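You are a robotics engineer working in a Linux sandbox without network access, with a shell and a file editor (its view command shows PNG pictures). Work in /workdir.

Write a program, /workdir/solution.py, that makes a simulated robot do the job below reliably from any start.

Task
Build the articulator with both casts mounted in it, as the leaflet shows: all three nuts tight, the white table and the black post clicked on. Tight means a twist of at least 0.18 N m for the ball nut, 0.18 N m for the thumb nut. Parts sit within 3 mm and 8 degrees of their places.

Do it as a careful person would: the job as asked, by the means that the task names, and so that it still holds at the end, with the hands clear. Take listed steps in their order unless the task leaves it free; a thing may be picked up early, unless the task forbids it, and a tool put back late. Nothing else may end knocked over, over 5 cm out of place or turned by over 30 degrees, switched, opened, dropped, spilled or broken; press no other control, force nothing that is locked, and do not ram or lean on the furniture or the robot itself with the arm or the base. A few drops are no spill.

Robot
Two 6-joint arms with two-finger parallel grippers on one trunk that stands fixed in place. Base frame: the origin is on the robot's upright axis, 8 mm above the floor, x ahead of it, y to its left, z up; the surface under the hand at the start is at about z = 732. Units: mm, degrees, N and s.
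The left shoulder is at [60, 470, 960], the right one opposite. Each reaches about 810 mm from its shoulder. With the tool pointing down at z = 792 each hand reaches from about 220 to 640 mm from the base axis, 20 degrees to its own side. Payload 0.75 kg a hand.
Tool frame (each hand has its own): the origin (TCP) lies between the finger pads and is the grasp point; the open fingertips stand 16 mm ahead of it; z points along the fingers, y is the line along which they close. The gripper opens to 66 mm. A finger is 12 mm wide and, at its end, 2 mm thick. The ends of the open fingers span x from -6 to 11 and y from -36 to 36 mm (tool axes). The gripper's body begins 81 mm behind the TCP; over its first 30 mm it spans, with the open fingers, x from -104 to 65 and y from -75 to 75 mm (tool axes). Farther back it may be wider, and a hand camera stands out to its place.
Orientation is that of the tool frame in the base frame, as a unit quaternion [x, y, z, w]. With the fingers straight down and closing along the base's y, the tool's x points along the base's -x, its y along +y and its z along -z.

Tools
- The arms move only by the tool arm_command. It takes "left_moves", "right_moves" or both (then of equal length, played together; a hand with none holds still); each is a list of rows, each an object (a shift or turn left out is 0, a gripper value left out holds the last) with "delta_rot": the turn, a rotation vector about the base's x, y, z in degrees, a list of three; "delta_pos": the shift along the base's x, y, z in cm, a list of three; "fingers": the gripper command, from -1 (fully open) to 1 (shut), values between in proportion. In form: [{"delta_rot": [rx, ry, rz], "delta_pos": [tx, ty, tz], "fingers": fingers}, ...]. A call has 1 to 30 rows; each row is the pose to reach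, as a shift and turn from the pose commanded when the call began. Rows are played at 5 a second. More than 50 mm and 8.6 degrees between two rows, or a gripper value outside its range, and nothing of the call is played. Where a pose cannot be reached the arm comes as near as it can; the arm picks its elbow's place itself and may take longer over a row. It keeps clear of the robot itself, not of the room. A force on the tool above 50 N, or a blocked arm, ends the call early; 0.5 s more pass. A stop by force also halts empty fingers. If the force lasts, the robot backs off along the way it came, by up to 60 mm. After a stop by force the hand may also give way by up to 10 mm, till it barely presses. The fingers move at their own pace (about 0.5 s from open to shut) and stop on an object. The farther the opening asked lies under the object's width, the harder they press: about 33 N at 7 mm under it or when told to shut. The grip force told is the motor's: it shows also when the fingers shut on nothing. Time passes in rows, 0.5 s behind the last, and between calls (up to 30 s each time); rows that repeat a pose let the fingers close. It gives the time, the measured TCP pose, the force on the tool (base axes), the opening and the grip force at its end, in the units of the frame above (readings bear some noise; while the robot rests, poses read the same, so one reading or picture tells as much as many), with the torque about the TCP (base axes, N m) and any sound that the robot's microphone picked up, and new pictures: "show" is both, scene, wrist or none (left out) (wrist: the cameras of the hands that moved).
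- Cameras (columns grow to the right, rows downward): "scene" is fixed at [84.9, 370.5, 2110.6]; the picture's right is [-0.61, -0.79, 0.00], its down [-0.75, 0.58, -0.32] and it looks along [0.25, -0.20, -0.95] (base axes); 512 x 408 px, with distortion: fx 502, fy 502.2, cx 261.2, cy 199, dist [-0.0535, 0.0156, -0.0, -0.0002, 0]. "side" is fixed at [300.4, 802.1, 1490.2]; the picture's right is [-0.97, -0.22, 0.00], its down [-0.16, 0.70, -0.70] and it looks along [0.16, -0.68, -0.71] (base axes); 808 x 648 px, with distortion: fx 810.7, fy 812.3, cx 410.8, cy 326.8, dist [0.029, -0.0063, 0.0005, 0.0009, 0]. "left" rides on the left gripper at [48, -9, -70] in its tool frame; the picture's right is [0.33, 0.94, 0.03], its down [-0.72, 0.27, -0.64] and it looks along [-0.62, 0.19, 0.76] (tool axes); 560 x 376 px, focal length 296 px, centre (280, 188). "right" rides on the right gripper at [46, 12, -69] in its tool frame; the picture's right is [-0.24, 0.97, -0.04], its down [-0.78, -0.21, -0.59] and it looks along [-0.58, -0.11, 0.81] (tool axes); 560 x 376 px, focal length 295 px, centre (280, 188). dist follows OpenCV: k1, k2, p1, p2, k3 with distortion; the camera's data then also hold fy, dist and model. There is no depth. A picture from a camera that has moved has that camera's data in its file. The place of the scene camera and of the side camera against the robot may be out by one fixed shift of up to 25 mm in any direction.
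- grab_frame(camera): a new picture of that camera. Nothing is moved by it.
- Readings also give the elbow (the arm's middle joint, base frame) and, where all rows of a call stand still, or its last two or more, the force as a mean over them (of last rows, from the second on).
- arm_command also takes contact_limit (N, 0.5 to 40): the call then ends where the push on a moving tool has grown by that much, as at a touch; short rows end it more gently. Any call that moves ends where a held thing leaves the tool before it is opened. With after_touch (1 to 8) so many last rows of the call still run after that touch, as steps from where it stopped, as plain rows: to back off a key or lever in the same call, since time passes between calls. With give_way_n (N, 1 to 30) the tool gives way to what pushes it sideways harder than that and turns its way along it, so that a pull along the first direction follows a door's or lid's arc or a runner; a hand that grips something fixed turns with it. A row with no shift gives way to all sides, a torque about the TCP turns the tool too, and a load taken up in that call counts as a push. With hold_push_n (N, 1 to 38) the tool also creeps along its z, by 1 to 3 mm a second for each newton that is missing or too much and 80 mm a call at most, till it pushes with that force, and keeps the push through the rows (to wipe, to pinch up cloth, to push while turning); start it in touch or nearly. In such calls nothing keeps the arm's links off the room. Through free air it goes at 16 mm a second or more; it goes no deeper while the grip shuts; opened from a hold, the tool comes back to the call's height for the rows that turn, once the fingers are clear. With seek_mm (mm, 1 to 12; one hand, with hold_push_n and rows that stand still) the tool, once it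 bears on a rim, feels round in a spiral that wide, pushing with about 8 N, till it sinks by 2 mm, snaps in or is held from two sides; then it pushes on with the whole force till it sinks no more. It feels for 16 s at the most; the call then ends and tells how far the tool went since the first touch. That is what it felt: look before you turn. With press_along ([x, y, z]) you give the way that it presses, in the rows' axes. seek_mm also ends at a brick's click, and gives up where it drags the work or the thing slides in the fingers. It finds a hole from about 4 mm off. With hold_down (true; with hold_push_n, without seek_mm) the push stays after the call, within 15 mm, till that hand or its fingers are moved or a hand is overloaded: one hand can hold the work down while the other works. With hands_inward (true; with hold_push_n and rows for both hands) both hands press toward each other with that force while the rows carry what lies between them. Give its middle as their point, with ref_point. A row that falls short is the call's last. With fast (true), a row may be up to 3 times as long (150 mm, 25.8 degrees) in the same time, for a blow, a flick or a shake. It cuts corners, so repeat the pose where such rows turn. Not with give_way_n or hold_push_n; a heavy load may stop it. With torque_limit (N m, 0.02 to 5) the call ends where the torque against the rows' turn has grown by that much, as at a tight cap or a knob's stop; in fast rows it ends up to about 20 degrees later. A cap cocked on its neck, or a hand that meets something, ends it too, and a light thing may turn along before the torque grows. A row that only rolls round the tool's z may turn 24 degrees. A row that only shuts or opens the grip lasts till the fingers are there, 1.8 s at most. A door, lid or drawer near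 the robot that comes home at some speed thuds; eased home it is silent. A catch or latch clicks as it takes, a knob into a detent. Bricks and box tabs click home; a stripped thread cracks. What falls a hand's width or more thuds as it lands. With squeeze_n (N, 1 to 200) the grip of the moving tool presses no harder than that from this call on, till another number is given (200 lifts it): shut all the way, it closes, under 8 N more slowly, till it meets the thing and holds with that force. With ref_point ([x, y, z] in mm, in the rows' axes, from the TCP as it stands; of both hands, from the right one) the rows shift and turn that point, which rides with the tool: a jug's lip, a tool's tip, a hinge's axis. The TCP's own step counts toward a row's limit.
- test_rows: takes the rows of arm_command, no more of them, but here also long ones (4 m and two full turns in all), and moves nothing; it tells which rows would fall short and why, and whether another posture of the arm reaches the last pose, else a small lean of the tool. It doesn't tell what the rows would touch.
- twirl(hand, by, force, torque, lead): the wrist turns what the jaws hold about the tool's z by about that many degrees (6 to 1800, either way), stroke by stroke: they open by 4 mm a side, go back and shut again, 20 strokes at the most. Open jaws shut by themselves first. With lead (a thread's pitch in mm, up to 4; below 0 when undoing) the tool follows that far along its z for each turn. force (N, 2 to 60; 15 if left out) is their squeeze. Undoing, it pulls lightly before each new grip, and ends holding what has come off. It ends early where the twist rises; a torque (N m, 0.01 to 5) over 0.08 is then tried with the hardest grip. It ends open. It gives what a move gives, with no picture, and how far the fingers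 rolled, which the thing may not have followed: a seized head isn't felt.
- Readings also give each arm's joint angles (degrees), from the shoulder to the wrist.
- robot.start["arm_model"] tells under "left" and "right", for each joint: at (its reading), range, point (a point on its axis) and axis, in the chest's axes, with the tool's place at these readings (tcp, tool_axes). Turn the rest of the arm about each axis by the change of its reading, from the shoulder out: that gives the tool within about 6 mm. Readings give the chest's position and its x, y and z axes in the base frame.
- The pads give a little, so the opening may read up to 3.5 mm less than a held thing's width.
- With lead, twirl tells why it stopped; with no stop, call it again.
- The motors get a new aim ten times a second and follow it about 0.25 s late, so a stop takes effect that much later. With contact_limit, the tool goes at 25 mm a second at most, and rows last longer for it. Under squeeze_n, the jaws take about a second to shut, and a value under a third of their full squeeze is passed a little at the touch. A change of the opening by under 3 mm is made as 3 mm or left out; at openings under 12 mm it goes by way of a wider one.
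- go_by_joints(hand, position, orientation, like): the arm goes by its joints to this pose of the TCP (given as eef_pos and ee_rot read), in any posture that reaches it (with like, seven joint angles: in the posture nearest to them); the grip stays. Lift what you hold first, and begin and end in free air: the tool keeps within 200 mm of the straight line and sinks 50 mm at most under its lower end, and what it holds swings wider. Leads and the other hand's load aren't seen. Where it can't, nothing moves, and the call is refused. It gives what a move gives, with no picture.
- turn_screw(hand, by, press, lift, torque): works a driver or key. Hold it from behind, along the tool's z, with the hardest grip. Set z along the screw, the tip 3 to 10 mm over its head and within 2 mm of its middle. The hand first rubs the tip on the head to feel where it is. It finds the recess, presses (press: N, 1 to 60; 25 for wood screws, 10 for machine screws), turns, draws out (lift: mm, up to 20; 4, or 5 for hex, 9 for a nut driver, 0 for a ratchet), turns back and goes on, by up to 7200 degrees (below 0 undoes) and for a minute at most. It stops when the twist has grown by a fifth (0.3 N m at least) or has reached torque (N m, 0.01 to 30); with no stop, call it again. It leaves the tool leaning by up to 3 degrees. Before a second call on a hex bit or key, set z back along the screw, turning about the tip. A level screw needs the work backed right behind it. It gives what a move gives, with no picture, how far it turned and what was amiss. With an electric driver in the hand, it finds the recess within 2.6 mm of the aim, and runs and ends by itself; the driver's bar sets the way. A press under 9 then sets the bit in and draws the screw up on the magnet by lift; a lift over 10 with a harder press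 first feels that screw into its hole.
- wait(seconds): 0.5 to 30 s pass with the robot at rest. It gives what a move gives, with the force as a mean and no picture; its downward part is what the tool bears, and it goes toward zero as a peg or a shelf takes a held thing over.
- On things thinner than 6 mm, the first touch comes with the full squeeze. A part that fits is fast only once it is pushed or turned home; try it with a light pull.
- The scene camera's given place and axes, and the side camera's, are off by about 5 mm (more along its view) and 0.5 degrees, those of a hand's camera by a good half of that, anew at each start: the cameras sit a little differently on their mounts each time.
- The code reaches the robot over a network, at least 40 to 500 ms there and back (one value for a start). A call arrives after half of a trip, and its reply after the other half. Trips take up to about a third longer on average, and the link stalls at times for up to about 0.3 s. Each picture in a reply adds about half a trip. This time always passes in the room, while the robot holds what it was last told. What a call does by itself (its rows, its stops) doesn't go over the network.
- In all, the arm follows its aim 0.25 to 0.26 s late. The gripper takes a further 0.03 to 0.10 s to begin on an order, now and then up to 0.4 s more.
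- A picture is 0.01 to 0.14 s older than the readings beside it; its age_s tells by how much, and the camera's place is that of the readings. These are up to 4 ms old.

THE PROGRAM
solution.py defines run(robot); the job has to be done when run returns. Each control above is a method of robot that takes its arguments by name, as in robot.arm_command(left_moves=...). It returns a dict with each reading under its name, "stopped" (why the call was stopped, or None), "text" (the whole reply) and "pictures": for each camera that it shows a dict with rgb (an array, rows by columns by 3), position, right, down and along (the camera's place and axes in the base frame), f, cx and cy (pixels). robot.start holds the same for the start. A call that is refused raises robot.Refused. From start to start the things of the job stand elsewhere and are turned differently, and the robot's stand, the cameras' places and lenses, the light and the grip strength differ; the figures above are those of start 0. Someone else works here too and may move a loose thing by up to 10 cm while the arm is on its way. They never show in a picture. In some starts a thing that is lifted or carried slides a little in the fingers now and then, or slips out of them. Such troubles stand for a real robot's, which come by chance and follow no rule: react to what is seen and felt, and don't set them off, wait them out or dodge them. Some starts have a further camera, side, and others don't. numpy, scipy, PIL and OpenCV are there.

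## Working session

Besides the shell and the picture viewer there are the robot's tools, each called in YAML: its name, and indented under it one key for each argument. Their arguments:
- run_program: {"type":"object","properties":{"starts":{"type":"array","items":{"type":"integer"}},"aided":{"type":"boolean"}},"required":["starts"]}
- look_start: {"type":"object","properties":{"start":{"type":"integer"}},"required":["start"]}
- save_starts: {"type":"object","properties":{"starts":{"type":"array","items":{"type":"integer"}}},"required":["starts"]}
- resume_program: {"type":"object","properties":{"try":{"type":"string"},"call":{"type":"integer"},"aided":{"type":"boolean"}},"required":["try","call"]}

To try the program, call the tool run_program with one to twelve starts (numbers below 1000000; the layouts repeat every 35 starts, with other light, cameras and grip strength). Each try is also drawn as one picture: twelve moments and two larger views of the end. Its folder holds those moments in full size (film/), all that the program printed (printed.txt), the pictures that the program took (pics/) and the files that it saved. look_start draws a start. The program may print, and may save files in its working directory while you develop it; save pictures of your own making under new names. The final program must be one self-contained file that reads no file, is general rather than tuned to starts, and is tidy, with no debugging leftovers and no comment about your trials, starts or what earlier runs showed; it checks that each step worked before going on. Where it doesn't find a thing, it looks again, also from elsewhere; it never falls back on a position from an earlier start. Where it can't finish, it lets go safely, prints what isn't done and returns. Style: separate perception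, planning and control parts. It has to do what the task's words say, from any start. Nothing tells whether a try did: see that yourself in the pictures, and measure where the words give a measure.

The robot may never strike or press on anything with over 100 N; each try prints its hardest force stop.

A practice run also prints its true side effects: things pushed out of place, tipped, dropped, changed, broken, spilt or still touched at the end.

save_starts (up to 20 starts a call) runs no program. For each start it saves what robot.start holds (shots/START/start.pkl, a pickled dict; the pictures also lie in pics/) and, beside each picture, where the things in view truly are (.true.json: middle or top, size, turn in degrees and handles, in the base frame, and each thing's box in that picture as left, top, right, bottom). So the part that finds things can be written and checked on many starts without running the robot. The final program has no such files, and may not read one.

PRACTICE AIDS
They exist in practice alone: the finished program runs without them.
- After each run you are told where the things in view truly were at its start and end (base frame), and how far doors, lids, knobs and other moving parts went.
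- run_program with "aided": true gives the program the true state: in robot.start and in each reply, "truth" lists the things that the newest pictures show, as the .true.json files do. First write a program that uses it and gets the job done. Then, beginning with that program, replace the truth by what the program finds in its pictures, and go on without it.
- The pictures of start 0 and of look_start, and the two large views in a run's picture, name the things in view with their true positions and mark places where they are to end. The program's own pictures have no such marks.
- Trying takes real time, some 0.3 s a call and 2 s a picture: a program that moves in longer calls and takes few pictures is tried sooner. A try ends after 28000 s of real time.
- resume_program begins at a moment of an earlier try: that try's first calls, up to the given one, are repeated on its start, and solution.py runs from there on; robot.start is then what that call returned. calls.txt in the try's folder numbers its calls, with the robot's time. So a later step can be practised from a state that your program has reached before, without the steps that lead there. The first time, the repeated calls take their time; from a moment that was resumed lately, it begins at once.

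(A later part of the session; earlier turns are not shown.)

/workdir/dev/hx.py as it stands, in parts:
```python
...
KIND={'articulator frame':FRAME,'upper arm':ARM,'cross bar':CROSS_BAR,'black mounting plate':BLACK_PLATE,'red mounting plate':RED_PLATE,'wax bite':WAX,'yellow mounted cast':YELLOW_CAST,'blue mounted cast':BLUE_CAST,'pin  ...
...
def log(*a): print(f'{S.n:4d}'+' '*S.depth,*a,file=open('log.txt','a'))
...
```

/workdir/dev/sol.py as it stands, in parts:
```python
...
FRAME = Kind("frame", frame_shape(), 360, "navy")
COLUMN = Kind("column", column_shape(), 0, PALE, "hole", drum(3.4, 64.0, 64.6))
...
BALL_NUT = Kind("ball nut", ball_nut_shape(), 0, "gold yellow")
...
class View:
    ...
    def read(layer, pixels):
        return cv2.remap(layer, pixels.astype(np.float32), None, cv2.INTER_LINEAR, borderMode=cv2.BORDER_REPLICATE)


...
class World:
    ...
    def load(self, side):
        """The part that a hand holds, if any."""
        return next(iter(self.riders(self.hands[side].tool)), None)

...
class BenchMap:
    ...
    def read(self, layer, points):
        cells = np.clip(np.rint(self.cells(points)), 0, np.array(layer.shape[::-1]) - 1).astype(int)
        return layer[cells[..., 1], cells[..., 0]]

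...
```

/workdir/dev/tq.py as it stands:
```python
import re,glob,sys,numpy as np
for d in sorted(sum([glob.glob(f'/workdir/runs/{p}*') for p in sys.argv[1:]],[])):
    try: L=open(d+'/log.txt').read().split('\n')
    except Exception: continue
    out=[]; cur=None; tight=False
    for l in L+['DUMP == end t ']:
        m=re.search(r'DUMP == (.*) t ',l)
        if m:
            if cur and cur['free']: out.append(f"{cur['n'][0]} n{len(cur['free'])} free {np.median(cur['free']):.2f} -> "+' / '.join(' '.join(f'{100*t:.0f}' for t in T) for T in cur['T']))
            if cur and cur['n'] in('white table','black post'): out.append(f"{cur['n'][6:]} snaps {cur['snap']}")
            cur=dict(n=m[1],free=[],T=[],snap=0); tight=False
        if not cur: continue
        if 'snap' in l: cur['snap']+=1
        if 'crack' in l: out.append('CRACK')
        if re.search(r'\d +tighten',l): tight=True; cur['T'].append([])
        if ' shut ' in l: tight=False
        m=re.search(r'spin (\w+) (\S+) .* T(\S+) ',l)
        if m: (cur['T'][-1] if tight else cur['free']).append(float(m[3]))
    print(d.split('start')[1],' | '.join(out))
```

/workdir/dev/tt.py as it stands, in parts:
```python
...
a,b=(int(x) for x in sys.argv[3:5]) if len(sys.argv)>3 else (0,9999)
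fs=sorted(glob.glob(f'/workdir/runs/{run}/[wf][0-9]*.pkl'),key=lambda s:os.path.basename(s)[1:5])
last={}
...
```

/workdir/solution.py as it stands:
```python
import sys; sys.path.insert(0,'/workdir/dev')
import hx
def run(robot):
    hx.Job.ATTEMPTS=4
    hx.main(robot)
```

```bash
cd /workdir/dev; export OPENBLAS_NUM_THREADS=1; python tq.py 050; cat > kn.py <<'E'
import sys,glob,pickle,os,re
import hx
from hx import *
for d in sorted(sum((glob.glob(f'/workdir/runs/{r}_*') for r in sys.argv[1:]),[])):
    fs=sorted(glob.glob(d+'/[wf][0-9]*.pkl'),key=lambda s:os.path.basename(s)[1:5])
    L=open(d+'/log.txt').read().split('\n')
    steps=[(int(l.split()[0]),l.split('==')[1].split(' t ')[0].strip()) for l in L if 'DUMP ==' in l]
    picks=[(int(l.split()[0]),re.sub(r'.*pick \w+ (.*) lean.*',r'\1',l)) for l in L if ' pick ' in l]
    last={}; out=[]; done=set()
    for fn in fs:
        n=int(os.path.basename(fn)[1:5])
        if n in done: continue
        done.add(n); T=pickle.load(open(fn,'rb'))[-1]
        for t in T:
            k=KIND.get(t['name'])
            if k is None or k is FRAME: continue
            if any(m<n-3 and nm==k.name for m,nm in picks): continue
            c=np.array(t['centre']); P=last.setdefault(k.name,[]); many=2 if k in (COLUMN,BALL_NUT) else 1
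            dd=[np.linalg.norm(p[1]-c) for p in P]
            if len(P)<many and min(dd,default=99)>15: P.append([n,c]); continue
            i=int(np.argmin(dd))
            if dd[i]>2.5: out.append(f"{k.name} {dd[i]:.0f}mm {P[i][0]}-{n} during {([s for m,s in steps if m<n] or ['prep'])[-1]}")
            P[i]=[n,c]
    print(d[-12:],'; '.join(out),flush=True)
E
timeout 560 python kn.py 050 049 044
```

```text
164 b n7 free 0.08 -> 4 0 2 1 5 5 5 -2 2 3 3 5 / 17 9 20 20 24 25 29 41 | b n6 free 0.05 -> 31 37 | table snaps 1 | t n7 free 0.05 -> 11 19 21 34 | post snaps 1
168 b n7 free 0.05 -> 27 28 42 | b n8 free 0.06 -> 9 6 7 11 4 9 2 7 2 5 5 4 / 37 | table snaps 1 | t n7 free 0.05 -> 22 35 | post snaps 1
171 b n6 free 0.07 -> 19 23 25 35 | b n6 free 0.06 -> 34 | table snaps 1 | t n7 free 0.07 -> 11 7 15 22 21 31 29 26 36 | post snaps 1
174 b n7 free 0.08 -> 35 | b n7 free 0.05 -> 28 27 19 17 34 | table snaps 1 | t n7 free 0.06 -> 25 24 21 21 37 | post snaps 1
175 b n7 free 0.05 -> 25 31 33 | b n7 free 0.07 -> 31 35 | table snaps 1 | t n6 free 0.06 -> 21 21 12 4 18 17 29 31 28 33 | post snaps 1
176 b n6 free 0.05 -> 34 | b n8 free 0.03 -> 10 3 1 2 1 3 2 1 6 4 2 2 / 10 4 5 2 2 3 1 8 4 2 1 5 / 31 35 | table snaps 1 | t n7 free -0.02 -> 6 4 4 3 6 3 2 4 7 7 2 2 / 9 8 2 5 5 4 2 2 1 -1 2 4 / 2 5 6 2 1 7 8 6 9 3 8 7 / 7 3 2 3 1 3 6 5 6 10 7 8 / 29 37 | post snaps 1
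179 b n9 free 0.06 -> 9 7 9 9 10 9 6 6 9 6 5 7 / 27 25 17 22 35 | b n8 free 0.10 -> 38 | table snaps 1 | t n8 free 0.07 -> 7 2 4 7 -1 6 3 5 7 4 0 -2 / 20 26 27 33 | post snaps 1
180 b n7 free 0.07 -> 4 6 6 3 6 6 5 8 8 1 2 2 / 52 | b n8 free 0.04 -> 4 3 7 0 1 1 4 1 -2 6 7 7 / 1 2 4 1 4 -1 1 2 3 2 0 3 / 9 10 13 18 31 42 | table snaps 1 | t n8 free 0.03 -> 4 4 2 7 15 18 20 22 24 34 | post snaps 1
044_start150 black post 80mm 577-578 during black post
044_start152 
044_start153 
044_start154 white table 3mm 36-46 during prep; blue cast 63mm 399-401 during blue cast
044_start156 
044_start158 
044_start159 black plate 70mm 323-325 during black plate
044_start160 
049_start162 
049_start163 blue cast 4mm 40-48 during prep
049_start164 incisal pin 12mm 599-610 during white table; incisal pin 19mm 610-617 during white table; incisal pin 42mm 617-628 during white table; incisal pin 3mm 736-741 during upper arm
049_start165 
049_start166 
049_start167 black plate 74mm 344-345 during black plate; incisal pin 6mm 384-392 during white table
049_start168 incisal pin 25mm 30-34 during prep; ball nut 15mm 30-34 during prep; white table 24mm 30-34 during prep; incisal pin 3mm 346-347 during white table; incisal pin 3mm 347-353 during white table
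049_start169 white table 56mm 334-335 during white table
050_start164 black plate 72mm 316-318 during black plate
050_start168 
050_start171 ball nut 85mm 109-110 during ball nut
050_start174 
050_start175 
050_start176 
050_start179 
050_start180 
```

```bash
cd /workdir; cat src/0_head.py src/1_geometry.py src/2_shapes.py
```

```text
"""Builds the dental articulator with a two-armed robot.

Geometry    rigid motions, the arms' kinematics and the shapes of the parts and the gripper
Perception  finds the parts in the hand cameras' pictures and calibrates the arms on them
Planning    picks the place to build at, and a hand and a grasp for each part
Control     moves the soft arms precisely, and grips, sets down, presses and tightens
Job         the leaflet's steps, each one checked before the next begins

Lengths are in mm, forces in N; joint angles, yaws and leans are in degrees, twists in radians.
"""
from dataclasses import dataclass
from functools import cache
from itertools import product

import cv2
import numpy as np
from scipy.linalg import block_diag
from scipy.spatial import ConvexHull
from scipy.spatial.transform import Rotation


# ======================================================================================
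# Geometry
# ======================================================================================

UP = np.array([0.0, 0.0, 1.0])


def rot_x(angle):
    c, s = np.cos(np.radians(angle)), np.sin(np.radians(angle))
    return np.array([[1, 0, 0], [0, c, -s], [0, s, c]])


def rot_y(angle):
    c, s = np.cos(np.radians(angle)), np.sin(np.radians(angle))
    return np.array([[c, 0, s], [0, 1, 0], [-s, 0, c]])


def rot_z(angle):
    c, s = np.cos(np.radians(angle)), np.sin(np.radians(angle))
    return np.array([[c, -s, 0], [s, c, 0], [0, 0, 1]])


def pose(rotation=None, position=(0, 0, 0)):
    result = np.eye(4)
    if rotation is not None:
        result[:3, :3] = rotation
    result[:3, 3] = position
    return result


def shift(x=0.0, y=0.0, z=0.0):
    return pose(None, (x, y, z))


def invert(place):
    return np.linalg.inv(place)


def carry(place, points):
    return points @ place[:3, :3].T + place[:3, 3]


def from_twist(twist):
    return pose(cv2.Rodrigues(np.array(twist[3:], float))[0], twist[:3])


def to_twist(place):
    return np.concatenate([place[:3, 3], Rotation.from_matrix(place[:3, :3]).as_rotvec()])


def adjoint(place):
    """Turns a small motion given in the axes of `place` into the same motion in its parent's."""
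    x, y, z = place[:3, 3]
    result = np.zeros((6, 6))
    result[:3, :3] = result[3:, 3:] = place[:3, :3]
    result[:3, 3:] = np.array([[0, -z, y], [z, 0, -x], [-y, x, 0]]) @ place[:3, :3]
    return result


def spread(lengths, angles):
    """Standard deviations of a twist, from millimetres and degrees."""
    return np.concatenate([np.ones(3) * lengths, np.ones(3) * np.radians(angles)])


def unit(vectors):
    return vectors / np.maximum(np.linalg.norm(vectors, axis=-1, keepdims=True), 1e-9)


def heading(vector):
    return np.degrees(np.arctan2(vector[1], vector[0]))


def wrap(angle, period=360.0):
    return (angle + period / 2) % period - period / 2


def angle_between(a, b):
    return np.degrees(np.arccos(np.clip(unit(a) @ unit(b), -1, 1)))


def close(first, second, distance, angle):
    return np.abs(to_twist(invert(first) @ second) / spread(distance, angle)).max() < 1


def upright(place):
    return place[2, 2] > 0.8


# ---- Arm kinematics: waist, shoulder, elbow, forearm roll, wrist pitch, tool roll ----

SHOULDER = {"left": np.array([60.0, 470.0, 960.0]), "right": np.array([60.0, -470.0, 960.0])}
UPPER_ARM = np.array([59.55, 0.0, 300.0])
FOREARM = 300.0
WRIST_TO_TOOL = 199.8
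JOINT_STOPS = np.array([[-150, -80, 20, -150, 8, -173], [150, 69.5, 172, 150, 125, 173]])


def chain(side, joints):
    """The tool's pose, and a point on each joint's axis with that axis."""
    waist = rot_z(joints[0])
    fore = waist @ rot_y(joints[1] + joints[2])
    rolled = fore @ rot_z(joints[3])
    tool = rolled @ rot_y(joints[4]) @ rot_z(joints[5])
    shoulder = SHOULDER[side]
    elbow = shoulder + waist @ rot_y(joints[1]) @ UPPER_ARM
    wrist = elbow + FOREARM * fore[:, 2]
    points = np.array([shoulder, shoulder, elbow, wrist, wrist, wrist])
    axes = np.array([UP, waist[:, 1], waist[:, 1], fore[:, 2], rolled[:, 1], tool[:, 2]])
    return pose(tool, wrist + WRIST_TO_TOOL * tool[:, 2]), points, axes


def forward(side, joints):
    return chain(side, joints)[0]


def inverse(side, tools):
    """The joint angles that give tool poses with the elbow up. Beyond its length the arm is stretched."""
    x, y, z = np.moveaxis(tools[..., :3, 3] - WRIST_TO_TOOL * tools[..., :3, 2] - SHOULDER[side], -1, 0)
    upper, kink = np.linalg.norm(UPPER_ARM), np.arctan2(UPPER_ARM[0], UPPER_ARM[2])
    span = np.clip(np.sqrt(x * x + y * y + z * z), 50, upper + FOREARM - 0.01)
    waist = np.arctan2(y, x)
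    rise = np.arccos((upper ** 2 + span ** 2 - FOREARM ** 2) / (2 * upper * span))
    shoulder = np.arctan2(np.hypot(x, y), z) - rise - kink
    elbow = np.arccos((span ** 2 - upper ** 2 - FOREARM ** 2) / (2 * upper * FOREARM)) + kink
    ahead, left, up = np.moveaxis(tools[..., :3, :3], (-2, -1), (0, 1))
    ahead, left = np.cos(waist) * ahead + np.sin(waist) * left, np.cos(waist) * left - np.sin(waist) * ahead
    dip = shoulder + elbow
    ahead, up = np.cos(dip) * ahead - np.sin(dip) * up, np.sin(dip) * ahead + np.cos(dip) * up
    return np.degrees(np.stack([waist, shoulder, elbow, np.arctan2(left[2], ahead[2]),
                                np.arccos(np.clip(up[2], -1, 1)), np.arctan2(up[1], -up[0])], axis=-1))


def pointing_down(yaw, lean=0.0):
    """A tool that closes level, its camera on the side away from `yaw` and its fingers leaning toward it."""
    return rot_z(yaw) @ rot_y(180 - lean)


# ---- Shapes ----

class Solid:
    """A convex body. `outline` and `crease` tell how well its contour and its inner edges show."""

    def __init__(self, *layers, outline=1.0, crease=0.0):
        self.corners = np.vstack(layers)
        self.outline, self.crease, self.sunk = outline, crease, np.zeros(3)
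        self.hull = ConvexHull(self.corners)
        self.planes = np.unique(self.hull.equations.round(5), axis=0)
        self.centre = (self.corners.min(0) + self.corners.max(0)) / 2
        self.radius = np.linalg.norm(self.corners - self.centre, axis=1).max()

    def edges(self):
        """Both ends of each edge and the normals of the two faces that meet there."""
        face, corner = np.nonzero(self.hull.neighbors > np.arange(len(self.hull.neighbors))[:, None])
        first, second = self.hull.equations[face, :3], self.hull.equations[self.hull.neighbors[face, corner], :3]
        ends = [self.corners[self.hull.simplices[face, (corner + k) % 3]] for k in (1, 2)]
        bent = np.sum(first * second, axis=1) < 0.9999
        return ends[0][bent], ends[1][bent], first[bent], second[bent]

    def distance(self, points):
        """How far the points lie outside the body at least; negative inside it."""
        return (points @ self.planes[:, :3].T + self.planes[:, 3]).max(axis=1)

    def hides(self, points, eye, margin):
        rays = eye - points
        along = np.clip(np.sum((self.centre - points) * rays, axis=1) / np.sum(rays * rays, axis=1), 0, 1)
        hidden = np.linalg.norm(points + along[:, None] * rays - self.centre, axis=1) < self.radius + margin
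        if hidden.any():
            height = points[hidden] @ self.planes[:, :3].T + self.planes[:, 3] - margin
            slope = rays[hidden] @ self.planes[:, :3].T + 1e-9
            crossing = -height / slope
            hidden[hidden] = (np.where(slope < 0, crossing, 0).max(axis=1)
                              < np.where(slope > 0, crossing, 1).min(axis=1))
        return hidden


class Mark:
    """A closed line that shows on a level face, such as the rim of a hole, or at a small depth under it."""

    def __init__(self, corners, crease=1.0, facing=UP, depth=0.0):
        self.corners, self.facing, self.sunk = corners - depth * facing, facing, depth * facing
        self.outline, self.crease = 0.0, crease

    def edges(self):
        normals = np.tile(self.facing, (len(self.corners), 1))
        return self.corners, np.roll(self.corners, 1, axis=0), normals, normals


class Shape:
    """Convex bodies and marks, with sample points along all their edges."""

    STEP = 2.0

    def __init__(self, pieces):
        self.solids = [piece for piece in pieces if isinstance(piece, Solid)]
        self.corners = np.vstack([solid.corners for solid in self.solids])
        self.bounds = self.corners.min(0), self.corners.max(0)
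        self.centre = sum(self.bounds) / 2
        self.radius = np.linalg.norm(self.corners - self.centre, axis=1).max()
        self.height = self.corners[:, 2].max()
        self.body = max(self.solids, key=lambda solid: solid.hull.volume)
        self.girth = np.median(np.ptp(self.body.corners, axis=0))
        samples = [np.concatenate(column) for column in zip(*map(self.sample, pieces))]
        self.points, self.surface, self.steps, self.first, self.second, self.outline, self.crease = samples

    def sample(self, piece):
        starts, ends, first, second = piece.edges()
        counts = np.ceil(np.linalg.norm(ends - starts, axis=1) / self.STEP).astype(int)
        edge = np.repeat(np.arange(len(counts)), counts)
        steps = ((ends - starts) / counts[:, None])[edge]
        points = starts[edge] + steps * (np.arange(len(edge)) - (np.cumsum(counts) - counts)[edge] + 0.5)[:, None]
        sharp = (np.sum(first * second, axis=1) < 0.75) | isinstance(piece, Mark)
        bare = np.ones(len(points), bool)
        for other in self.solids:
            if other is not piece and isinstance(piece, Solid):
                bare &= other.distance(points) > 0.02
        columns = (points, points + piece.sunk, steps, first[edge], second[edge],
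                   np.full(len(edge), piece.outline), piece.crease * sharp[edge])
        return [column[bare] for column in columns]

    def weights_from(self, eye):
        """How well each edge sample shows from a point, but for what stands before it."""
        rays = eye - self.points
        first, second = np.sum(rays * self.first, axis=1) > 0, np.sum(rays * self.second, axis=1) > 0
        return np.where(first != second, self.outline, self.crease * first)


def ring(radius, z, x=0.0, y=0.0, count=24):
    angles = np.linspace(0, 2 * np.pi, count, endpoint=False)
    radius = radius * (1 + (np.pi / count) ** 2 / 3)
    return np.column_stack([x + radius * np.cos(angles), y + radius * np.sin(angles), np.full(count, z)])


def drum(radius, bottom, top, x=0.0, y=0.0, count=24, **looks):
    return Solid(ring(radius, bottom, x, y, count), ring(radius, top, x, y, count), **looks)


def oblong(half, near, far, z, corner=0.0):
    """A rectangle from -half to half in x and from near to far in y, with rounded corners."""
    points = []
    for k, (x, y) in enumerate([(half - corner, far - corner), (corner - half, far - corner),
                                (corner - half, near + corner), (half - corner, near + corner)]):
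        angles = np.radians(90 * k + np.linspace(0, 90, 5 if corner else 1))
        points += [(x + corner * np.cos(a), y + corner * np.sin(a), z) for a in angles]
    return np.array(points)


def slab(half, near, far, bottom, top, corner=0.0, **looks):
    return Solid(oblong(half, near, far, bottom, corner), oblong(half, near, far, top, corner), **looks)


def mirrored(half_outline, z, size=1.0):
    """A level outline from its half at positive x."""
    half = size * np.array(half_outline, float)
    return np.column_stack([np.vstack([half, half[::-1] * (-1, 1)]), np.full(2 * len(half), z)])


# Each part's axes are those it has in the finished articulator: z up, x along the cross bar, the nose
# toward -y. Its origin lies under its middle. The kit's common size factor is measured at run time.

FOOT = 1.0  # a chamfered bottom edge shows this far above the underside


def frame_shape(rod=(53.4, 54.4, 3.6, 97.7), height=13.3, bar=(67.6, 15.1, 7.4), stem=(20.9, -73.2, 10.8), disc=29.9,
                peg=(18.4, 2.5, 17.0), stud=(-54.6, 2.7, 19.6)):
    pieces = [slab(bar[0], rod[1] - bar[1], rod[1] + bar[1], FOOT, height, bar[2], crease=0.1),
              slab(stem[0], stem[1], rod[1], FOOT, height, stem[2], crease=0.1),
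              drum(disc, FOOT, height, count=48, crease=0.1),
              drum(stud[1], height, stud[2], 0, stud[0], count=10, outline=0.4)]
    for side in (-1, 1):
        pieces += [drum(rod[2], height, rod[3], side * rod[0], rod[1], count=12, outline=0.3),
                   drum(peg[1], height, peg[2], side * peg[0], count=10, outline=0.4)]
    return pieces


def puck(radius, bottom, rim, face, top, count=24, outline=1.0, shown=(0.3, 0.3)):
    """A drum with a chamfer from its rim up to its face. `shown` tells how well those two edges show."""
    foot, edge, crown = (ring(*size, count=count) for size in ((radius, bottom), (radius, rim), (face, top)))
    return [Solid(foot, edge, crown, outline=outline), Mark(edge, shown[0]), Mark(crown, shown[1])]


def bore_marks(radius, height, crease, x=0.0, y=0.0):
    return [Mark(ring(radius, height, x, y), crease), Mark(ring(radius, 0, x, y), crease, -UP)]


def column_shape(radius=9.5, rim=64.0, face=9.0, height=64.6, bore=4.1):
    return [*puck(radius, FOOT, rim, face, height, outline=0.3, shown=(0.2, 0.7)), *bore_marks(bore, height, 3.0)]


def cross_bar_shape(half=65.1, width=10.65, rim=8.5, bevel=0.9, height=9.5, corner=7.9, hole_x=53.3, hole=(5.2, 4.2)):
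    face = oblong(half - bevel, bevel - width, width - bevel, height, corner - bevel)
    pieces = [Solid(*[oblong(half, -width, width, z, corner) for z in (FOOT, rim)], face, outline=0.4)]
    for x in (-hole_x, hole_x):
        pieces += [Mark(ring(hole[0], height, x), 2.5), Mark(ring(hole[1], height, x), 2.0, depth=1.2)]
    return [*pieces, Mark(face, 0.08)]


def ball_nut_shape(radius=12.2, rim=9.5, face=12.0, height=9.8, collar=(8.5, 11.5), neck=(2.6, 15.0),
                   ball=(5.5, 20.5)):
    belts = [ring(ball[0] * np.cos(a), ball[1] + ball[0] * np.sin(a), count=14) for a in np.radians(range(-50, 81, 26))]
    return [*puck(radius, FOOT, rim, face, height), Solid(*belts, outline=0.5), Mark(ring(3.9, 0), 1.0, -UP),
            Solid(ring(collar[0], height), ring(*collar), ring(*neck), outline=0.2, crease=0.2)]


def key_shape(base, key):
    return Solid(oblong(key[0] + 1.5, -key[1] - 1.5, key[1] + 1.5, base),
                 oblong(key[0], -key[1], key[1], base + key[2]), outline=0.5, crease=0.2)


KEY_SOCKET = Mark(oblong(10.3, -6.4, 6.4, 0), 1.0, -UP)


def black_plate_shape(radius=25.9, rim=9.0, face=25.4, height=9.7, key=(8.6, 4.7, 5.7), hole_x=18.2, hole=3.1):
    return [*puck(radius, FOOT, rim, face, height, 40), key_shape(height, key),
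            *bore_marks(hole, height, 3.0, -hole_x), *bore_marks(hole, height, 3.0, hole_x)]


def red_plate_shape(radius=26.0, height=8.9, screw=(2.7, 27.1), peg=(17.8, 2.1, 14.4)):
    pieces = [drum(radius, FOOT, height, count=40, crease=0.4), drum(screw[0], height, screw[1], count=12, outline=0.6)]
    for y in (-peg[0], peg[0]):
        pieces += [drum(peg[1], height, peg[2], 0, y, 10, outline=2.0), Mark(ring(peg[1], height, 0, y, 10))]
    return [*pieces, KEY_SOCKET]


def teeth_shape(arch, gum, crown, widths):
    teeth = [[ring(width, z, x, y, 8) for width, z in zip(widths, (gum, crown))] for x, y, _ in mirrored(arch, 0)]
    return [Solid(*tooth, *neighbour, outline=0.15) for tooth, neighbour in zip(teeth, teeth[1:])]


def yellow_cast_shape(edge=((29.7, 23.8), (32.8, 17.4), (30.5, 1.19), (21.5, -14.4), (6.7, -23.6)), foot=24.3,
                      body=(11.5, 22.9), arch=((24.2, 16.4), (21.9, 2.3), (13.8, -9.2), (4.4, -16.0)), top=35.8,
                      widths=(7.2, 3.3)):
    return [Solid(ring(foot, FOOT), mirrored(edge, body[0], 0.95), outline=0.4), KEY_SOCKET,
            Solid(mirrored(edge, body[0]), mirrored(edge, body[1]), crease=0.1),
            *teeth_shape(arch, body[1], top, widths)]


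def blue_cast_shape(edge=((30.1, 23.3), (32.7, 17.2), (30.3, 1.11), (21.1, -14.5), (6.5, -23.4)), head=(24.0, 36.2),
                    body=(12.5, 24.7), inset=0.97, key=(8.7, 4.9, 5.7),
                    arch=((25.4, 17.0), (22.0, 1.8), (14.5, -10.3), (5.1, -16.1)), widths=(5.6, 2.3)):
    return [Solid(ring(*head, count=32), mirrored(edge, body[1], inset)), key_shape(head[1], key),
            Mark(ring(*head, count=32), 0.3), Mark(mirrored(edge, body[1], inset), 0.5),
            Solid(mirrored(edge, body[0]), mirrored(edge, body[1]), outline=0.5),
            *teeth_shape(arch, body[0], FOOT, widths)]


def wax_shape(edge=((28.0, 23.6), (32.1, 18.3), (29.8, 1.9), (21.0, -13.3), (6.5, -22.4)), height=8.5, inset=0.93):
    return [Solid(mirrored(edge, 0.5), mirrored(edge, height), crease=0.1), Mark(mirrored(edge, height, inset), 0.1)]


def upper_arm_shape(bar=(66.5, 12.5, 12.9, 8.6), hinge=(53.1, 54.1, 8.7, 14.5), stem=(13.5, -66.3, 9.5, 8.9),
                    peg_y=17.4, hole=3.3, socket=6.0, pin_y=-54.1, stud=(1.9, 20.8)):
    pieces = [slab(bar[0], hinge[1] - bar[1], hinge[1] + bar[1], FOOT, bar[2], bar[3], crease=0.2),
              slab(stem[0], stem[1], hinge[1], FOOT, stem[2], stem[3], crease=0.2),
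              drum(stud[0], bar[2], stud[1], 0, hinge[1], 10, outline=0.4)]
    pieces += [Mark(ring(hinge[2], hinge[3], side * hinge[0], hinge[1])) for side in (-1, 1)]
    pieces += [Mark(ring(socket, 0, side * hinge[0], hinge[1]), 1.0, -UP) for side in (-1, 1)]
    return pieces + [mark for y in (-peg_y, 0, peg_y, pin_y) for mark in bore_marks(hole, stem[2], 0.7, 0, y)]


def table_shape(radius=14.4, rim=11.6, face=14.0, height=12.4):
    return [*puck(radius, FOOT, rim, face, height, outline=0.5, shown=(0.3, 0.6)), Mark(ring(3.2, 0), 2.0, -UP)]


def thumb_nut_shape(radius=12.2, collar=4.0, rim=13.9, face=12.0, height=14.3, bore=3.1):
    return [*puck(radius, collar, rim, face, height), drum(7.0, 0, collar, outline=0.5), *bore_marks(bore, height, 2.0)]


def post_shape(radius=6.4, shoulder=26.6, tip=4.2, height=29.6):
    return [Solid(ring(radius, 0), ring(radius, shoulder), ring(tip, height)), Mark(ring(3.0, 0), 0.5, -UP)]


def pin_shape(tip=(0.9, 5.5), shaft=2.8, radius=7.1, neck=93.9, rim=107.9, face=6.4, height=109.2):
    return [Solid(ring(tip[0], 0, count=12), ring(shaft, tip[1], count=12), outline=3.0),
            drum(shaft, tip[1], neck, count=12, outline=0.3),
            *puck(radius, neck, rim, face, height, outline=0.5, shown=(0.5, 1.0))]


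def block(half_x, half_y, bottom, top, x=0.0, y=0.0, **looks):
    return Solid(*[oblong(half_x, -half_y, half_y, z) + (x, y, 0) for z in (bottom, top)], **looks)


def stand_shape(plate=(40.4, 96.6, 8.4), holder=(19.3, -71.6, 10.6, 10.7, 42.9),
                pegs=((19.3, -13.2, 2.0, 14.5), (19.6, 33.1, 2.8, 23.5), (19.4, 73.7, 2.8, 23.5))):
    return [block(plate[0], plate[1], 0, plate[2], crease=0.1),
            block(holder[2], holder[3], plate[2], holder[4], *holder[:2], outline=0.6, crease=0.2),
            *[drum(radius, plate[2], top, x, y, 8, outline=0.3) for x, y, radius, top in pegs]]


def finger_shape(side):
    """The finger on one side of y, with the tip of its pad at y = 0."""
    flip = np.array([1.0, side, 1.0])
    end = flip * [(x, y, 17.0) for x in (-1.8, 8.2) for y in (0.1, 1.7)]
    waist = flip * [(-13.2, 3.2, -16), (11.8, 3.2, -16), (-9.0, 16.0, -16), (14.9, 16.0, -16)]
    heel = flip * [(-23.6, 6, -45), (-15, 31, -45), (20, 6, -45), (20, 31, -45), *product((-26, 12), (8, 25), (-80,))]
    knuckle = flip * [(x, y, z) for x, z, _ in ring(12.7, 0, 12.1, -46.8, 12) for y in (6.6, 29.0)]
    return [Solid(end, waist), Solid(waist, heel, outline=0), Solid(knuckle, outline=0)]


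FINGERS = {side: Shape(finger_shape(side)) for side in (-1, 1)}
FINGERTIP = np.array([3.2, 0.0, 17.0])
FULL_OPENING = 66.0


class Kind:
    """What the parts of one sort have in common.

    It looks the same after a turn of `period` about z, or after any turn if that is 0. `tints` are its
    colours. While it is upright, it may be known better by those of its `top`, or of a `patch` there."""

    def __init__(self, name, pieces, period, tints, top=None, patch=None):
        self.name, self.shape, self.period = name, Shape(pieces), period
        self.any_look = self.shape, tints.split()
        self.upright_look = Shape([patch]) if patch else self.shape, (top or tints).split()

    def look(self, place):
        """The shape and the tints by which the part stands out at a place."""
        return self.upright_look if upright(place) else self.any_look


def twins(kind):
    """The turns about its z that leave a part as it is."""
    return np.array([pose(rot_z(yaw)) for yaw in range(0, 360, kind.period or 15)])


PALE = "white steel floor"
FRAME = Kind("frame", frame_shape(), 360, "navy")
COLUMN = Kind("column", column_shape(), 0, PALE, "hole", drum(3.4, 64.0, 64.6))
CROSS_BAR = Kind("cross bar", cross_bar_shape(), 180, PALE, "steel white")
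BALL_NUT = Kind("ball nut", ball_nut_shape(), 0, "gold yellow")
BLACK_PLATE = Kind("black plate", black_plate_shape(), 180, "black")
TABLE = Kind("white table", table_shape(), 0, PALE)
YELLOW_CAST = Kind("yellow cast", yellow_cast_shape(), 360, PALE + " gold yellow", "gold yellow")
WAX = Kind("wax bite", wax_shape(), 360, "pink")
BLUE_CAST = Kind("blue cast", blue_cast_shape(), 360, PALE + " sky")
RED_PLATE = Kind("red plate", red_plate_shape(), 180, "red")
ARM = Kind("upper arm", upper_arm_shape(), 360, "navy sky")
HINGE_CAPS = np.array([[-53.1, 54.1, 14.5], [53.1, 54.1, 14.5]])  # bright spots on top of the upper arm
THUMB_NUT = Kind("thumb nut", thumb_nut_shape(), 0, "black")
POST = Kind("black post", post_shape(), 0, "black")
PIN = Kind("incisal pin", pin_shape(), 0, PALE, "steel white", drum(6.5, 107.8, 108.4))
STAND = Kind("pin stand", stand_shape(), 360, "teal")
```

```bash
cd /workdir; grep -n "#" src/3_fit.py src/4_belief.py src/5_world.py | cut -c1-170; grep -n -i -E "truth|open\(|pickle|import |trial|start [0-9]|debug|print\(" dev/sol.py
```

```text
src/3_fit.py:2:# ======================================================================================
src/3_fit.py:3:# Perception
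src/3_fit.py:4:# ======================================================================================
src/3_fit.py:6:# Colours as lightness, redness and yellowness relative to the bench's, each with its spread.
src/5_world.py:97:       TABLE, THUMB_NUT, POST, COLUMN, COLUMN)  # the most striking first
11:from dataclasses import dataclass
12:from functools import cache
13:from itertools import product
15:import cv2
16:import numpy as np
17:from scipy.linalg import block_diag
18:from scipy.spatial import ConvexHull
19:from scipy.spatial.transform import Rotation
2818:                print(f"Setback: {trouble}.")
2838:        print("The articulator is built.")
2840:        print(f"Giving up: {trouble}. Not done: {', '.join(step.kind.name for step in job.steps_left)}.")
2844:        print("Not done: the hands are not clear.")
```

```bash
cd /workdir; cp dev/sol.py dev/sol_050.py; cp dev/sol.py solution.py; wc -l solution.py; df -h . | tail -1
```

```text
2844 solution.py
/dev/vda        252G   35G   48G  42% /
```

run_program:
  starts: [181,182,183,184,185,186]

```text
start 181: the program ran to its end; ended at 1809 s after 665 calls; force stops 1, the hardest at 50 N; side effects: none; picture: runs/051_start181/film.png
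truly, at the start (base frame, mm): articulator frame middle [424.0, 122.0, 783.0], turned -107.0 degrees; column middle [413.0, 501.0, 766.0], turned 77.0 degrees; column middle [482.0, 431.0, 766.0], turned -135.0 degrees; cross bar middle [581.0, 309.0, 755.0], turned -115.0 degrees; black mounting plate middle [298.0, -141.0, 741.0], turned 46.0 degrees; yellow mounted cast middle [389.0, -120.0, 751.0], turned -6.0 degrees; wax bite middle [352.0, -248.0, 754.0], turned -89.0 degrees; blue mounted cast middle [562.0, -55.0, 754.0], turned -164.0 degrees; red mounting plate middle [538.0, -195.0, 747.0], turned -33.0 degrees; upper arm middle [438.0, 325.0, 761.0], turned 24.0 degrees; incisal pin middle [360.0, 233.0, 798.0], turned -84.0 degrees; ball nut middle [294.0, 423.0, 746.0], turned 24.0 degrees; ball nut middle [253.0, 339.0, 746.0], turned -177.0 degrees; pin table middle [257.0, 259.0, 740.0], turned -175.0 degrees; thumb nut middle [284.0, -5.0, 740.0], turned 173.0 degrees; prop post middle [582.0, 131.0, 740.0], turned 115.0 degrees
truly, at the end (base frame, mm): articulator frame middle [350.0, 74.0, 783.0], turned 1.0 degrees; column middle [402.0, 131.0, 781.0], turned -13.0 degrees; column middle [295.0, 129.0, 781.0], turned 9.0 degrees; cross bar middle [348.0, 130.0, 819.0], turned 1.0 degrees; black mounting plate middle [350.0, 76.0, 756.0], turned -179.0 degrees; yellow mounted cast middle [350.0, 76.0, 777.0], turned 1.0 degrees; wax bite middle [350.0, 76.0, 796.0], turned 0.0 degrees; blue mounted cast middle [350.0, 76.0, 818.0], turned 0.0 degrees; red mounting plate middle [350.0, 77.0, 848.0], turned -1.0 degrees; upper arm middle [350.0, 77.0, 854.0], turned 1.0 degrees; incisal pin middle [350.0, 23.0, 817.0], turned 59.0 degrees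; ball nut middle [402.0, 132.0, 837.0], turned 75.0 degrees; ball nut middle [295.0, 129.0, 837.0], turned -148.0 degrees; pin table middle [351.0, 21.0, 755.0], turned 168.0 degrees; thumb nut middle [350.0, 77.0, 861.0], turned -18.0 degrees; prop post middle [349.0, 131.0, 872.0], turned 171.0 degrees
Setback: the upper arm has swivelled in the fingers.
The articulator is built.

start 182: the program ran to its end; ended at 1639 s after 654 calls; force stops 0; side effects: none; picture: runs/051_start182/film.png
truly, at the start (base frame, mm): articulator frame middle [450.0, -65.0, 787.0], turned -86.0 degrees; column middle [391.0, 284.0, 770.0], turned -171.0 degrees; column middle [321.0, -56.0, 770.0], turned 6.0 degrees; cross bar middle [574.0, 167.0, 757.0], turned 76.0 degrees; black mounting plate middle [543.0, -252.0, 744.0], turned 167.0 degrees; yellow mounted cast middle [414.0, -354.0, 755.0], turned 93.0 degrees; wax bite middle [422.0, -192.0, 757.0], turned -72.0 degrees; blue mounted cast middle [578.0, -351.0, 758.0], turned 56.0 degrees; red mounting plate middle [335.0, -268.0, 750.0], turned 90.0 degrees; upper arm middle [448.0, 138.0, 763.0], turned 86.0 degrees; incisal pin middle [363.0, 87.0, 802.0], turned 132.0 degrees; ball nut middle [309.0, 331.0, 749.0], turned 103.0 degrees; ball nut middle [257.0, 317.0, 749.0], turned 115.0 degrees; pin table middle [310.0, -4.0, 743.0], turned 65.0 degrees; thumb nut middle [594.0, 274.0, 743.0], turned 99.0 degrees; prop post middle [455.0, 281.0, 743.0], turned 160.0 degrees
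truly, at the end (base frame, mm): articulator frame middle [329.0, -112.0, 787.0], turned 92.0 degrees; column middle [270.0, -59.0, 786.0], turned -94.0 degrees; column middle [273.0, -168.0, 786.0], turned 113.0 degrees; cross bar middle [272.0, -113.0, 824.0], turned 91.0 degrees; black mounting plate middle [327.0, -112.0, 760.0], turned 91.0 degrees; yellow mounted cast middle [327.0, -112.0, 781.0], turned 91.0 degrees; wax bite middle [327.0, -112.0, 801.0], turned 89.0 degrees; blue mounted cast middle [328.0, -112.0, 823.0], turned 88.0 degrees; red mounting plate middle [327.0, -113.0, 854.0], turned 88.0 degrees; upper arm middle [327.0, -113.0, 860.0], turned 91.0 degrees; incisal pin middle [383.0, -112.0, 822.0], turned 105.0 degrees; ball nut middle [270.0, -58.0, 843.0], turned 10.0 degrees; ball nut middle [273.0, -168.0, 843.0], turned 51.0 degrees; pin table middle [383.0, -110.0, 759.0], turned -23.0 degrees; thumb nut middle [327.0, -113.0, 867.0], turned 40.0 degrees; prop post middle [271.0, -114.0, 878.0], turned 156.0 degrees
Setback: the ball nut has been moved.
The articulator is built.

start 183: the program ran to its end; ended at 2097 s after 716 calls; force stops 0; side effects: none; picture: runs/051_start183/film.png
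truly, at the start (base frame, mm): articulator frame middle [414.0, -183.0, 794.0], turned -14.0 degrees; column middle [438.0, 239.0, 776.0], turned -85.0 degrees; column middle [574.0, -2.0, 776.0], turned 47.0 degrees; cross bar middle [581.0, 103.0, 763.0], turned -74.0 degrees; black mounting plate middle [500.0, -414.0, 751.0], turned 84.0 degrees; yellow mounted cast middle [442.0, -537.0, 761.0], turned -59.0 degrees; wax bite middle [612.0, -265.0, 763.0], turned -101.0 degrees; blue mounted cast middle [377.0, -345.0, 764.0], turned -134.0 degrees; red mounting plate middle [645.0, -354.0, 757.0], turned -99.0 degrees; upper arm middle [454.0, 116.0, 769.0], turned 172.0 degrees; incisal pin middle [351.0, -31.0, 809.0], turned -80.0 degrees; ball nut middle [257.0, 222.0, 756.0], turned 147.0 degrees; ball nut middle [612.0, -99.0, 756.0], turned 142.0 degrees; pin table middle [278.0, 157.0, 750.0], turned 158.0 degrees; thumb nut middle [557.0, -140.0, 750.0], turned 93.0 degrees; prop post middle [490.0, -19.0, 749.0], turned -122.0 degrees
truly, at the end (base frame, mm): articulator frame middle [408.0, -78.0, 794.0], turned -178.0 degrees; column middle [356.0, -137.0, 792.0], turned 123.0 degrees; column middle [465.0, -134.0, 792.0], turned 120.0 degrees; cross bar middle [410.0, -135.0, 831.0], turned 2.0 degrees; black mounting plate middle [409.0, -80.0, 766.0], turned 2.0 degrees; yellow mounted cast middle [408.0, -80.0, 787.0], turned -178.0 degrees; wax bite middle [409.0, -80.0, 807.0], turned -180.0 degrees; blue mounted cast middle [409.0, -80.0, 830.0], turned 179.0 degrees; red mounting plate middle [409.0, -79.0, 860.0], turned 179.0 degrees; upper arm middle [409.0, -80.0, 866.0], turned -178.0 degrees; incisal pin middle [407.0, -24.0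, 829.0], turned 78.0 degrees; ball nut middle [355.0, -137.0, 849.0], turned -151.0 degrees; ball nut middle [465.0, -134.0, 849.0], turned -118.0 degrees; pin table middle [406.0, -24.0, 766.0], turned -65.0 degrees; thumb nut middle [409.0, -79.0, 873.0], turned -56.0 degrees; prop post middle [411.0, -135.0, 884.0], turned -51.0 degrees
Setback: the right arm was stopped: stopped in row 5 (right hand): the held thing left the tool; the commanded pose is now the measured one.
The articulator is built.

start 184: the program ran to its end; ended at 2136 s after 770 calls; force stops 0; side effects: none; picture: runs/051_start184/film.png
truly, at the start (base frame, mm): articulator frame middle [385.0, -198.0, 790.0], turned 172.0 degrees; column middle [365.0, -49.0, 773.0], turned 133.0 degrees; column middle [431.0, -68.0, 773.0], turned 81.0 degrees; cross bar middle [563.0, 51.0, 761.0], turned 65.0 degrees; black mounting plate middle [257.0, -178.0, 748.0], turned 69.0 degrees; yellow mounted cast middle [323.0, -356.0, 758.0], turned -63.0 degrees; wax bite middle [430.0, -370.0, 759.0], turned -25.0 degrees; blue mounted cast middle [267.0, -490.0, 761.0], turned -177.0 degrees; red mounting plate middle [205.0, -379.0, 754.0], turned 91.0 degrees; upper arm middle [480.0, 82.0, 767.0], turned 142.0 degrees; incisal pin middle [344.0, 24.0, 805.0], turned -92.0 degrees; ball nut middle [320.0, 241.0, 753.0], turned 26.0 degrees; ball nut middle [510.0, -66.0, 753.0], turned 123.0 degrees; pin table middle [506.0, 239.0, 747.0], turned -80.0 degrees; thumb nut middle [268.0, -105.0, 747.0], turned 16.0 degrees; prop post middle [507.0, -167.0, 746.0], turned -118.0 degrees
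truly, at the end (base frame, mm): articulator frame middle [370.0, -168.0, 790.0], turned -153.0 degrees; column middle [347.0, -243.0, 788.0], turned -1.0 degrees; column middle [442.0, -195.0, 788.0], turned -133.0 degrees; cross bar middle [395.0, -219.0, 826.0], turned 26.0 degrees; black mounting plate middle [371.0, -170.0, 763.0], turned -154.0 degrees; yellow mounted cast middle [371.0, -170.0, 783.0], turned -154.0 degrees; wax bite middle [371.0, -170.0, 803.0], turned -155.0 degrees; blue mounted cast middle [371.0, -169.0, 825.0], turned -156.0 degrees; red mounting plate middle [372.0, -169.0, 855.0], turned 25.0 degrees; upper arm middle [372.0, -170.0, 861.0], turned -154.0 degrees; incisal pin middle [347.0, -120.0, 824.0], turned -4.0 degrees; ball nut middle [347.0, -243.0, 844.0], turned -70.0 degrees; ball nut middle [443.0, -195.0, 844.0], turned 78.0 degrees; pin table middle [346.0, -121.0, 762.0], turned 159.0 degrees; thumb nut middle [372.0, -169.0, 868.0], turned 152.0 degrees; prop post middle [395.0, -218.0, 879.0], turned -68.0 degrees
Setback: the right arm was stopped: stopped in row 6 (right hand): the held thing left the tool; the commanded pose is now the measured one.
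Setback: the right arm was stopped: stopped in row 4 (right hand): the held thing left the tool; the commanded pose is now the measured one.
The articulator is built.

start 185: the program ran to its end; ended at 1633 s after 611 calls; force stops 0; side effects: none; picture: runs/051_start185/film.png
truly, at the start (base frame, mm): articulator frame middle [408.0, -32.0, 792.0], turned -84.0 degrees; column middle [590.0, 79.0, 776.0], turned 2.0 degrees; column middle [334.0, 215.0, 785.0], turned 42.0 degrees; cross bar middle [596.0, 176.0, 766.0], turned 83.0 degrees; black mounting plate middle [430.0, -219.0, 752.0], turned 160.0 degrees; yellow mounted cast middle [290.0, -124.0, 762.0], turned 83.0 degrees; wax bite middle [510.0, -243.0, 764.0], turned -87.0 degrees; blue mounted cast middle [379.0, -353.0, 765.0], turned 117.0 degrees; red mounting plate middle [563.0, -54.0, 758.0], turned 52.0 degrees; upper arm middle [481.0, 193.0, 771.0], turned -105.0 degrees; incisal pin middle [377.0, 166.0, 807.0], turned -82.0 degrees; ball nut middle [639.0, 173.0, 757.0], turned -156.0 degrees; ball nut middle [367.0, -173.0, 757.0], turned 60.0 degrees; pin table middle [523.0, 82.0, 751.0], turned -166.0 degrees; thumb nut middle [539.0, -3.0, 751.0], turned 83.0 degrees; prop post middle [586.0, 340.0, 751.0], turned -99.0 degrees
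truly, at the end (base frame, mm): articulator frame middle [327.0, -28.0, 792.0], turned 81.0 degrees; column middle [281.0, 31.0, 791.0], turned 23.0 degrees; column middle [266.0, -70.0, 791.0], turned -56.0 degrees; cross bar middle [274.0, -19.0, 827.0], turned 81.0 degrees; black mounting plate middle [325.0, -28.0, 767.0], turned -100.0 degrees; yellow mounted cast middle [325.0, -28.0, 786.0], turned 79.0 degrees; wax bite middle [325.0, -28.0, 805.0], turned 78.0 degrees; blue mounted cast middle [326.0, -28.0, 826.0], turned 78.0 degrees; red mounting plate middle [325.0, -29.0, 855.0], turned 78.0 degrees; upper arm middle [325.0, -29.0, 860.0], turned 80.0 degrees; incisal pin middle [377.0, -37.0, 825.0], turned 49.0 degrees; ball nut middle [281.0, 31.0, 845.0], turned 164.0 degrees; ball nut middle [266.0, -71.0, 845.0], turned -88.0 degrees; pin table middle [377.0, -35.0, 766.0], turned 171.0 degrees; thumb nut middle [325.0, -29.0, 867.0], turned -136.0 degrees; prop post middle [274.0, -20.0, 878.0], turned 95.0 degrees
The articulator is built.

start 186: the program ran to its end; ended at 1432 s after 566 calls; force stops 0; side effects: none; picture: runs/051_start186/film.png
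truly, at the start (base frame, mm): articulator frame middle [356.0, -32.0, 786.0], turned 83.0 degrees; column middle [550.0, 391.0, 769.0], turned -157.0 degrees; column middle [453.0, 117.0, 769.0], turned -100.0 degrees; cross bar middle [540.0, 278.0, 758.0], turned 107.0 degrees; black mounting plate middle [212.0, -263.0, 744.0], turned 97.0 degrees; yellow mounted cast middle [533.0, -325.0, 754.0], turned -161.0 degrees; wax bite middle [333.0, -234.0, 757.0], turned -119.0 degrees; blue mounted cast middle [487.0, -38.0, 757.0], turned 45.0 degrees; red mounting plate middle [408.0, -270.0, 750.0], turned -147.0 degrees; upper arm middle [444.0, 237.0, 763.0], turned 52.0 degrees; incisal pin middle [310.0, 184.0, 800.0], turned -95.0 degrees; ball nut middle [263.0, 109.0, 749.0], turned -63.0 degrees; ball nut middle [442.0, 74.0, 749.0], turned 148.0 degrees; pin table middle [342.0, 444.0, 743.0], turned 38.0 degrees; thumb nut middle [416.0, 153.0, 743.0], turned -87.0 degrees; prop post middle [212.0, -13.0, 743.0], turned -38.0 degrees
truly, at the end (base frame, mm): articulator frame middle [330.0, 21.0, 786.0], turned 45.0 degrees; column middle [327.0, 99.0, 784.0], turned 96.0 degrees; column middle [254.0, 23.0, 784.0], turned 174.0 degrees; cross bar middle [291.0, 60.0, 822.0], turned 46.0 degrees; black mounting plate middle [329.0, 23.0, 759.0], turned 45.0 degrees; yellow mounted cast middle [329.0, 23.0, 779.0], turned 45.0 degrees; wax bite middle [329.0, 23.0, 799.0], turned 44.0 degrees; blue mounted cast middle [329.0, 22.0, 821.0], turned 43.0 degrees; red mounting plate middle [329.0, 22.0, 850.0], turned 43.0 degrees; upper arm middle [329.0, 22.0, 856.0], turned 45.0 degrees; incisal pin middle [368.0, -16.0, 820.0], turned -120.0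 degrees; ball nut middle [253.0, 23.0, 840.0], turned 173.0 degrees; ball nut middle [328.0, 99.0, 840.0], turned 34.0 degrees; pin table middle [368.0, -15.0, 758.0], turned 82.0 degrees; thumb nut middle [329.0, 22.0, 863.0], turned 43.0 degrees; prop post middle [291.0, 60.0, 874.0], turned 91.0 degrees
The articulator is built.
```

```bash
cd /workdir; ls runs/051_start181; grep -v "arm_command$" runs/051_start181/calls.txt | head; cat runs/051_start181/printed.txt; cat > dev/chk.py <<'E'
"""misfits of an end state; rows of x y z yaw in the reply's order"""
import numpy as np,sys
N='frame col col bar black yellow wax blue red arm pin ball ball table thumb post'.split()
XY=dict(col=(53.4,54.4),bar=(0,54.4),pin=(0,-54.4),ball=(53.4,54.4),table=(0,-54.6),post=(0,54.4))
Z=dict(col=-1.5,bar=36,black=-26.5,yellow=-6.4,wax=13,blue=35,red=64.3,arm=70.2,pin=34.2,ball=54,table=-27.2,thumb=77.2,post=88)
PER=dict(bar=180,black=180,yellow=360,wax=360,blue=360,red=180,arm=360)
for l in sys.stdin:
    if not l.strip(): continue
    tag,*v=l.split(); A=np.array(v,float).reshape(16,4); f=A[0]; a=np.radians(f[3]); R=np.array([[np.cos(a),np.sin(a)],[-np.sin(a),np.cos(a)]])
    s=np.linalg.norm(A[11,:2]-A[12,:2])/106.8; o=[]
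    for n,r in zip(N[1:],A[1:]):
        p=R@(r[:2]-f[:2])-(0,1.9*s); x,y=XY.get(n,(0,0))
        d=np.array([abs(p[0])-s*x,p[1]-s*y,r[2]-f[2]-s*Z[n]]); P=PER.get(n)
        o.append((np.linalg.norm(d),abs((r[3]-f[3]+P/2)%P-P/2) if P else 0,n))
    m=max(o); t=max(o,key=lambda k:k[1]); print(tag,f'scale {s:.3f} worst {m[0]:.1f} mm ({m[2]}), {t[1]:.0f} deg ({t[2]})')
E
python dev/chk.py <<'E'
181 350 74 783 1 402 131 781 0 295 129 781 0 348 130 819 1 350 76 756 -179 350 76 777 1 350 76 796 0 350 76 818 0 350 77 848 -1 350 77 854 1 350 23 817 0 402 132 837 0 295 129 837 0 351 21 755 0 350 77 861 0 349 131 872 0
182 329 -112 787 92 270 -59 786 0 273 -168 786 0 272 -113 824 91 327 -112 760 91 327 -112 781 91 327 -112 801 89 328 -112 823 88 327 -113 854 88 327 -113 860 91 383 -112 822 0 270 -58 843 0 273 -168 843 0 383 -110 759 0 327 -113 867 0 271 -114 878 0
183 408 -78 794 -178 356 -137 792 0 465 -134 792 0 410 -135 831 2 409 -80 766 2 408 -80 787 -178 409 -80 807 -180 409 -80 830 179 409 -79 860 179 409 -80 866 -178 407 -24 829 0 355 -137 849 0 465 -134 849 0 406 -24 766 0 409 -79 873 0 411 -135 884 0
184 370 -168 790 -153 347 -243 788 0 442 -195 788 0 395 -219 826 26 371 -170 763 -154 371 -170 783 -154 371 -170 803 -155 371 -169 825 -156 372 -169 855 25 372 -170 861 -154 347 -120 824 0 347 -243 844 0 443 -195 844 0 346 -121 762 0 372 -169 868 0 395 -218 879 0
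185 327 -28 792 81 281 31 791 0 266 -70 791 0 274 -19 827 81 325 -28 767 -100 325 -28 786 79 325 -28 805 78 326 -28 826 78 325 -29 855 78 325 -29 860 80 377 -37 825 0 281 31 845 0 266 -71 845 0 377 -35 766 0 325 -29 867 0 274 -20 878 0
186 330 21 786 45 327 99 784 0 254 23 784 0 291 60 822 46 329 23 759 45 329 23 779 45 329 23 799 44 329 22 821 43 329 22 850 43 329 22 856 45 368 -16 820 0 253 23 840 0 328 99 840 0 368 -15 758 0 329 22 863 0 291 60 874 0
E
```

```text
calls.txt
film
film.png
pics
printed.txt
solution.py
Setback: the upper arm has swivelled in the fingers.
The articulator is built.
181 scale 1.002 worst 1.9 mm (pin), 2 deg (red)
182 scale 1.030 worst 1.9 mm (pin), 4 deg (blue)
183 scale 1.030 worst 1.5 mm (post), 3 deg (blue)
184 scale 1.005 worst 1.8 mm (col), 3 deg (blue)
185 scale 0.965 worst 1.6 mm (red), 3 deg (wax)
186 scale 1.000 worst 1.7 mm (table), 2 deg (blue)
```

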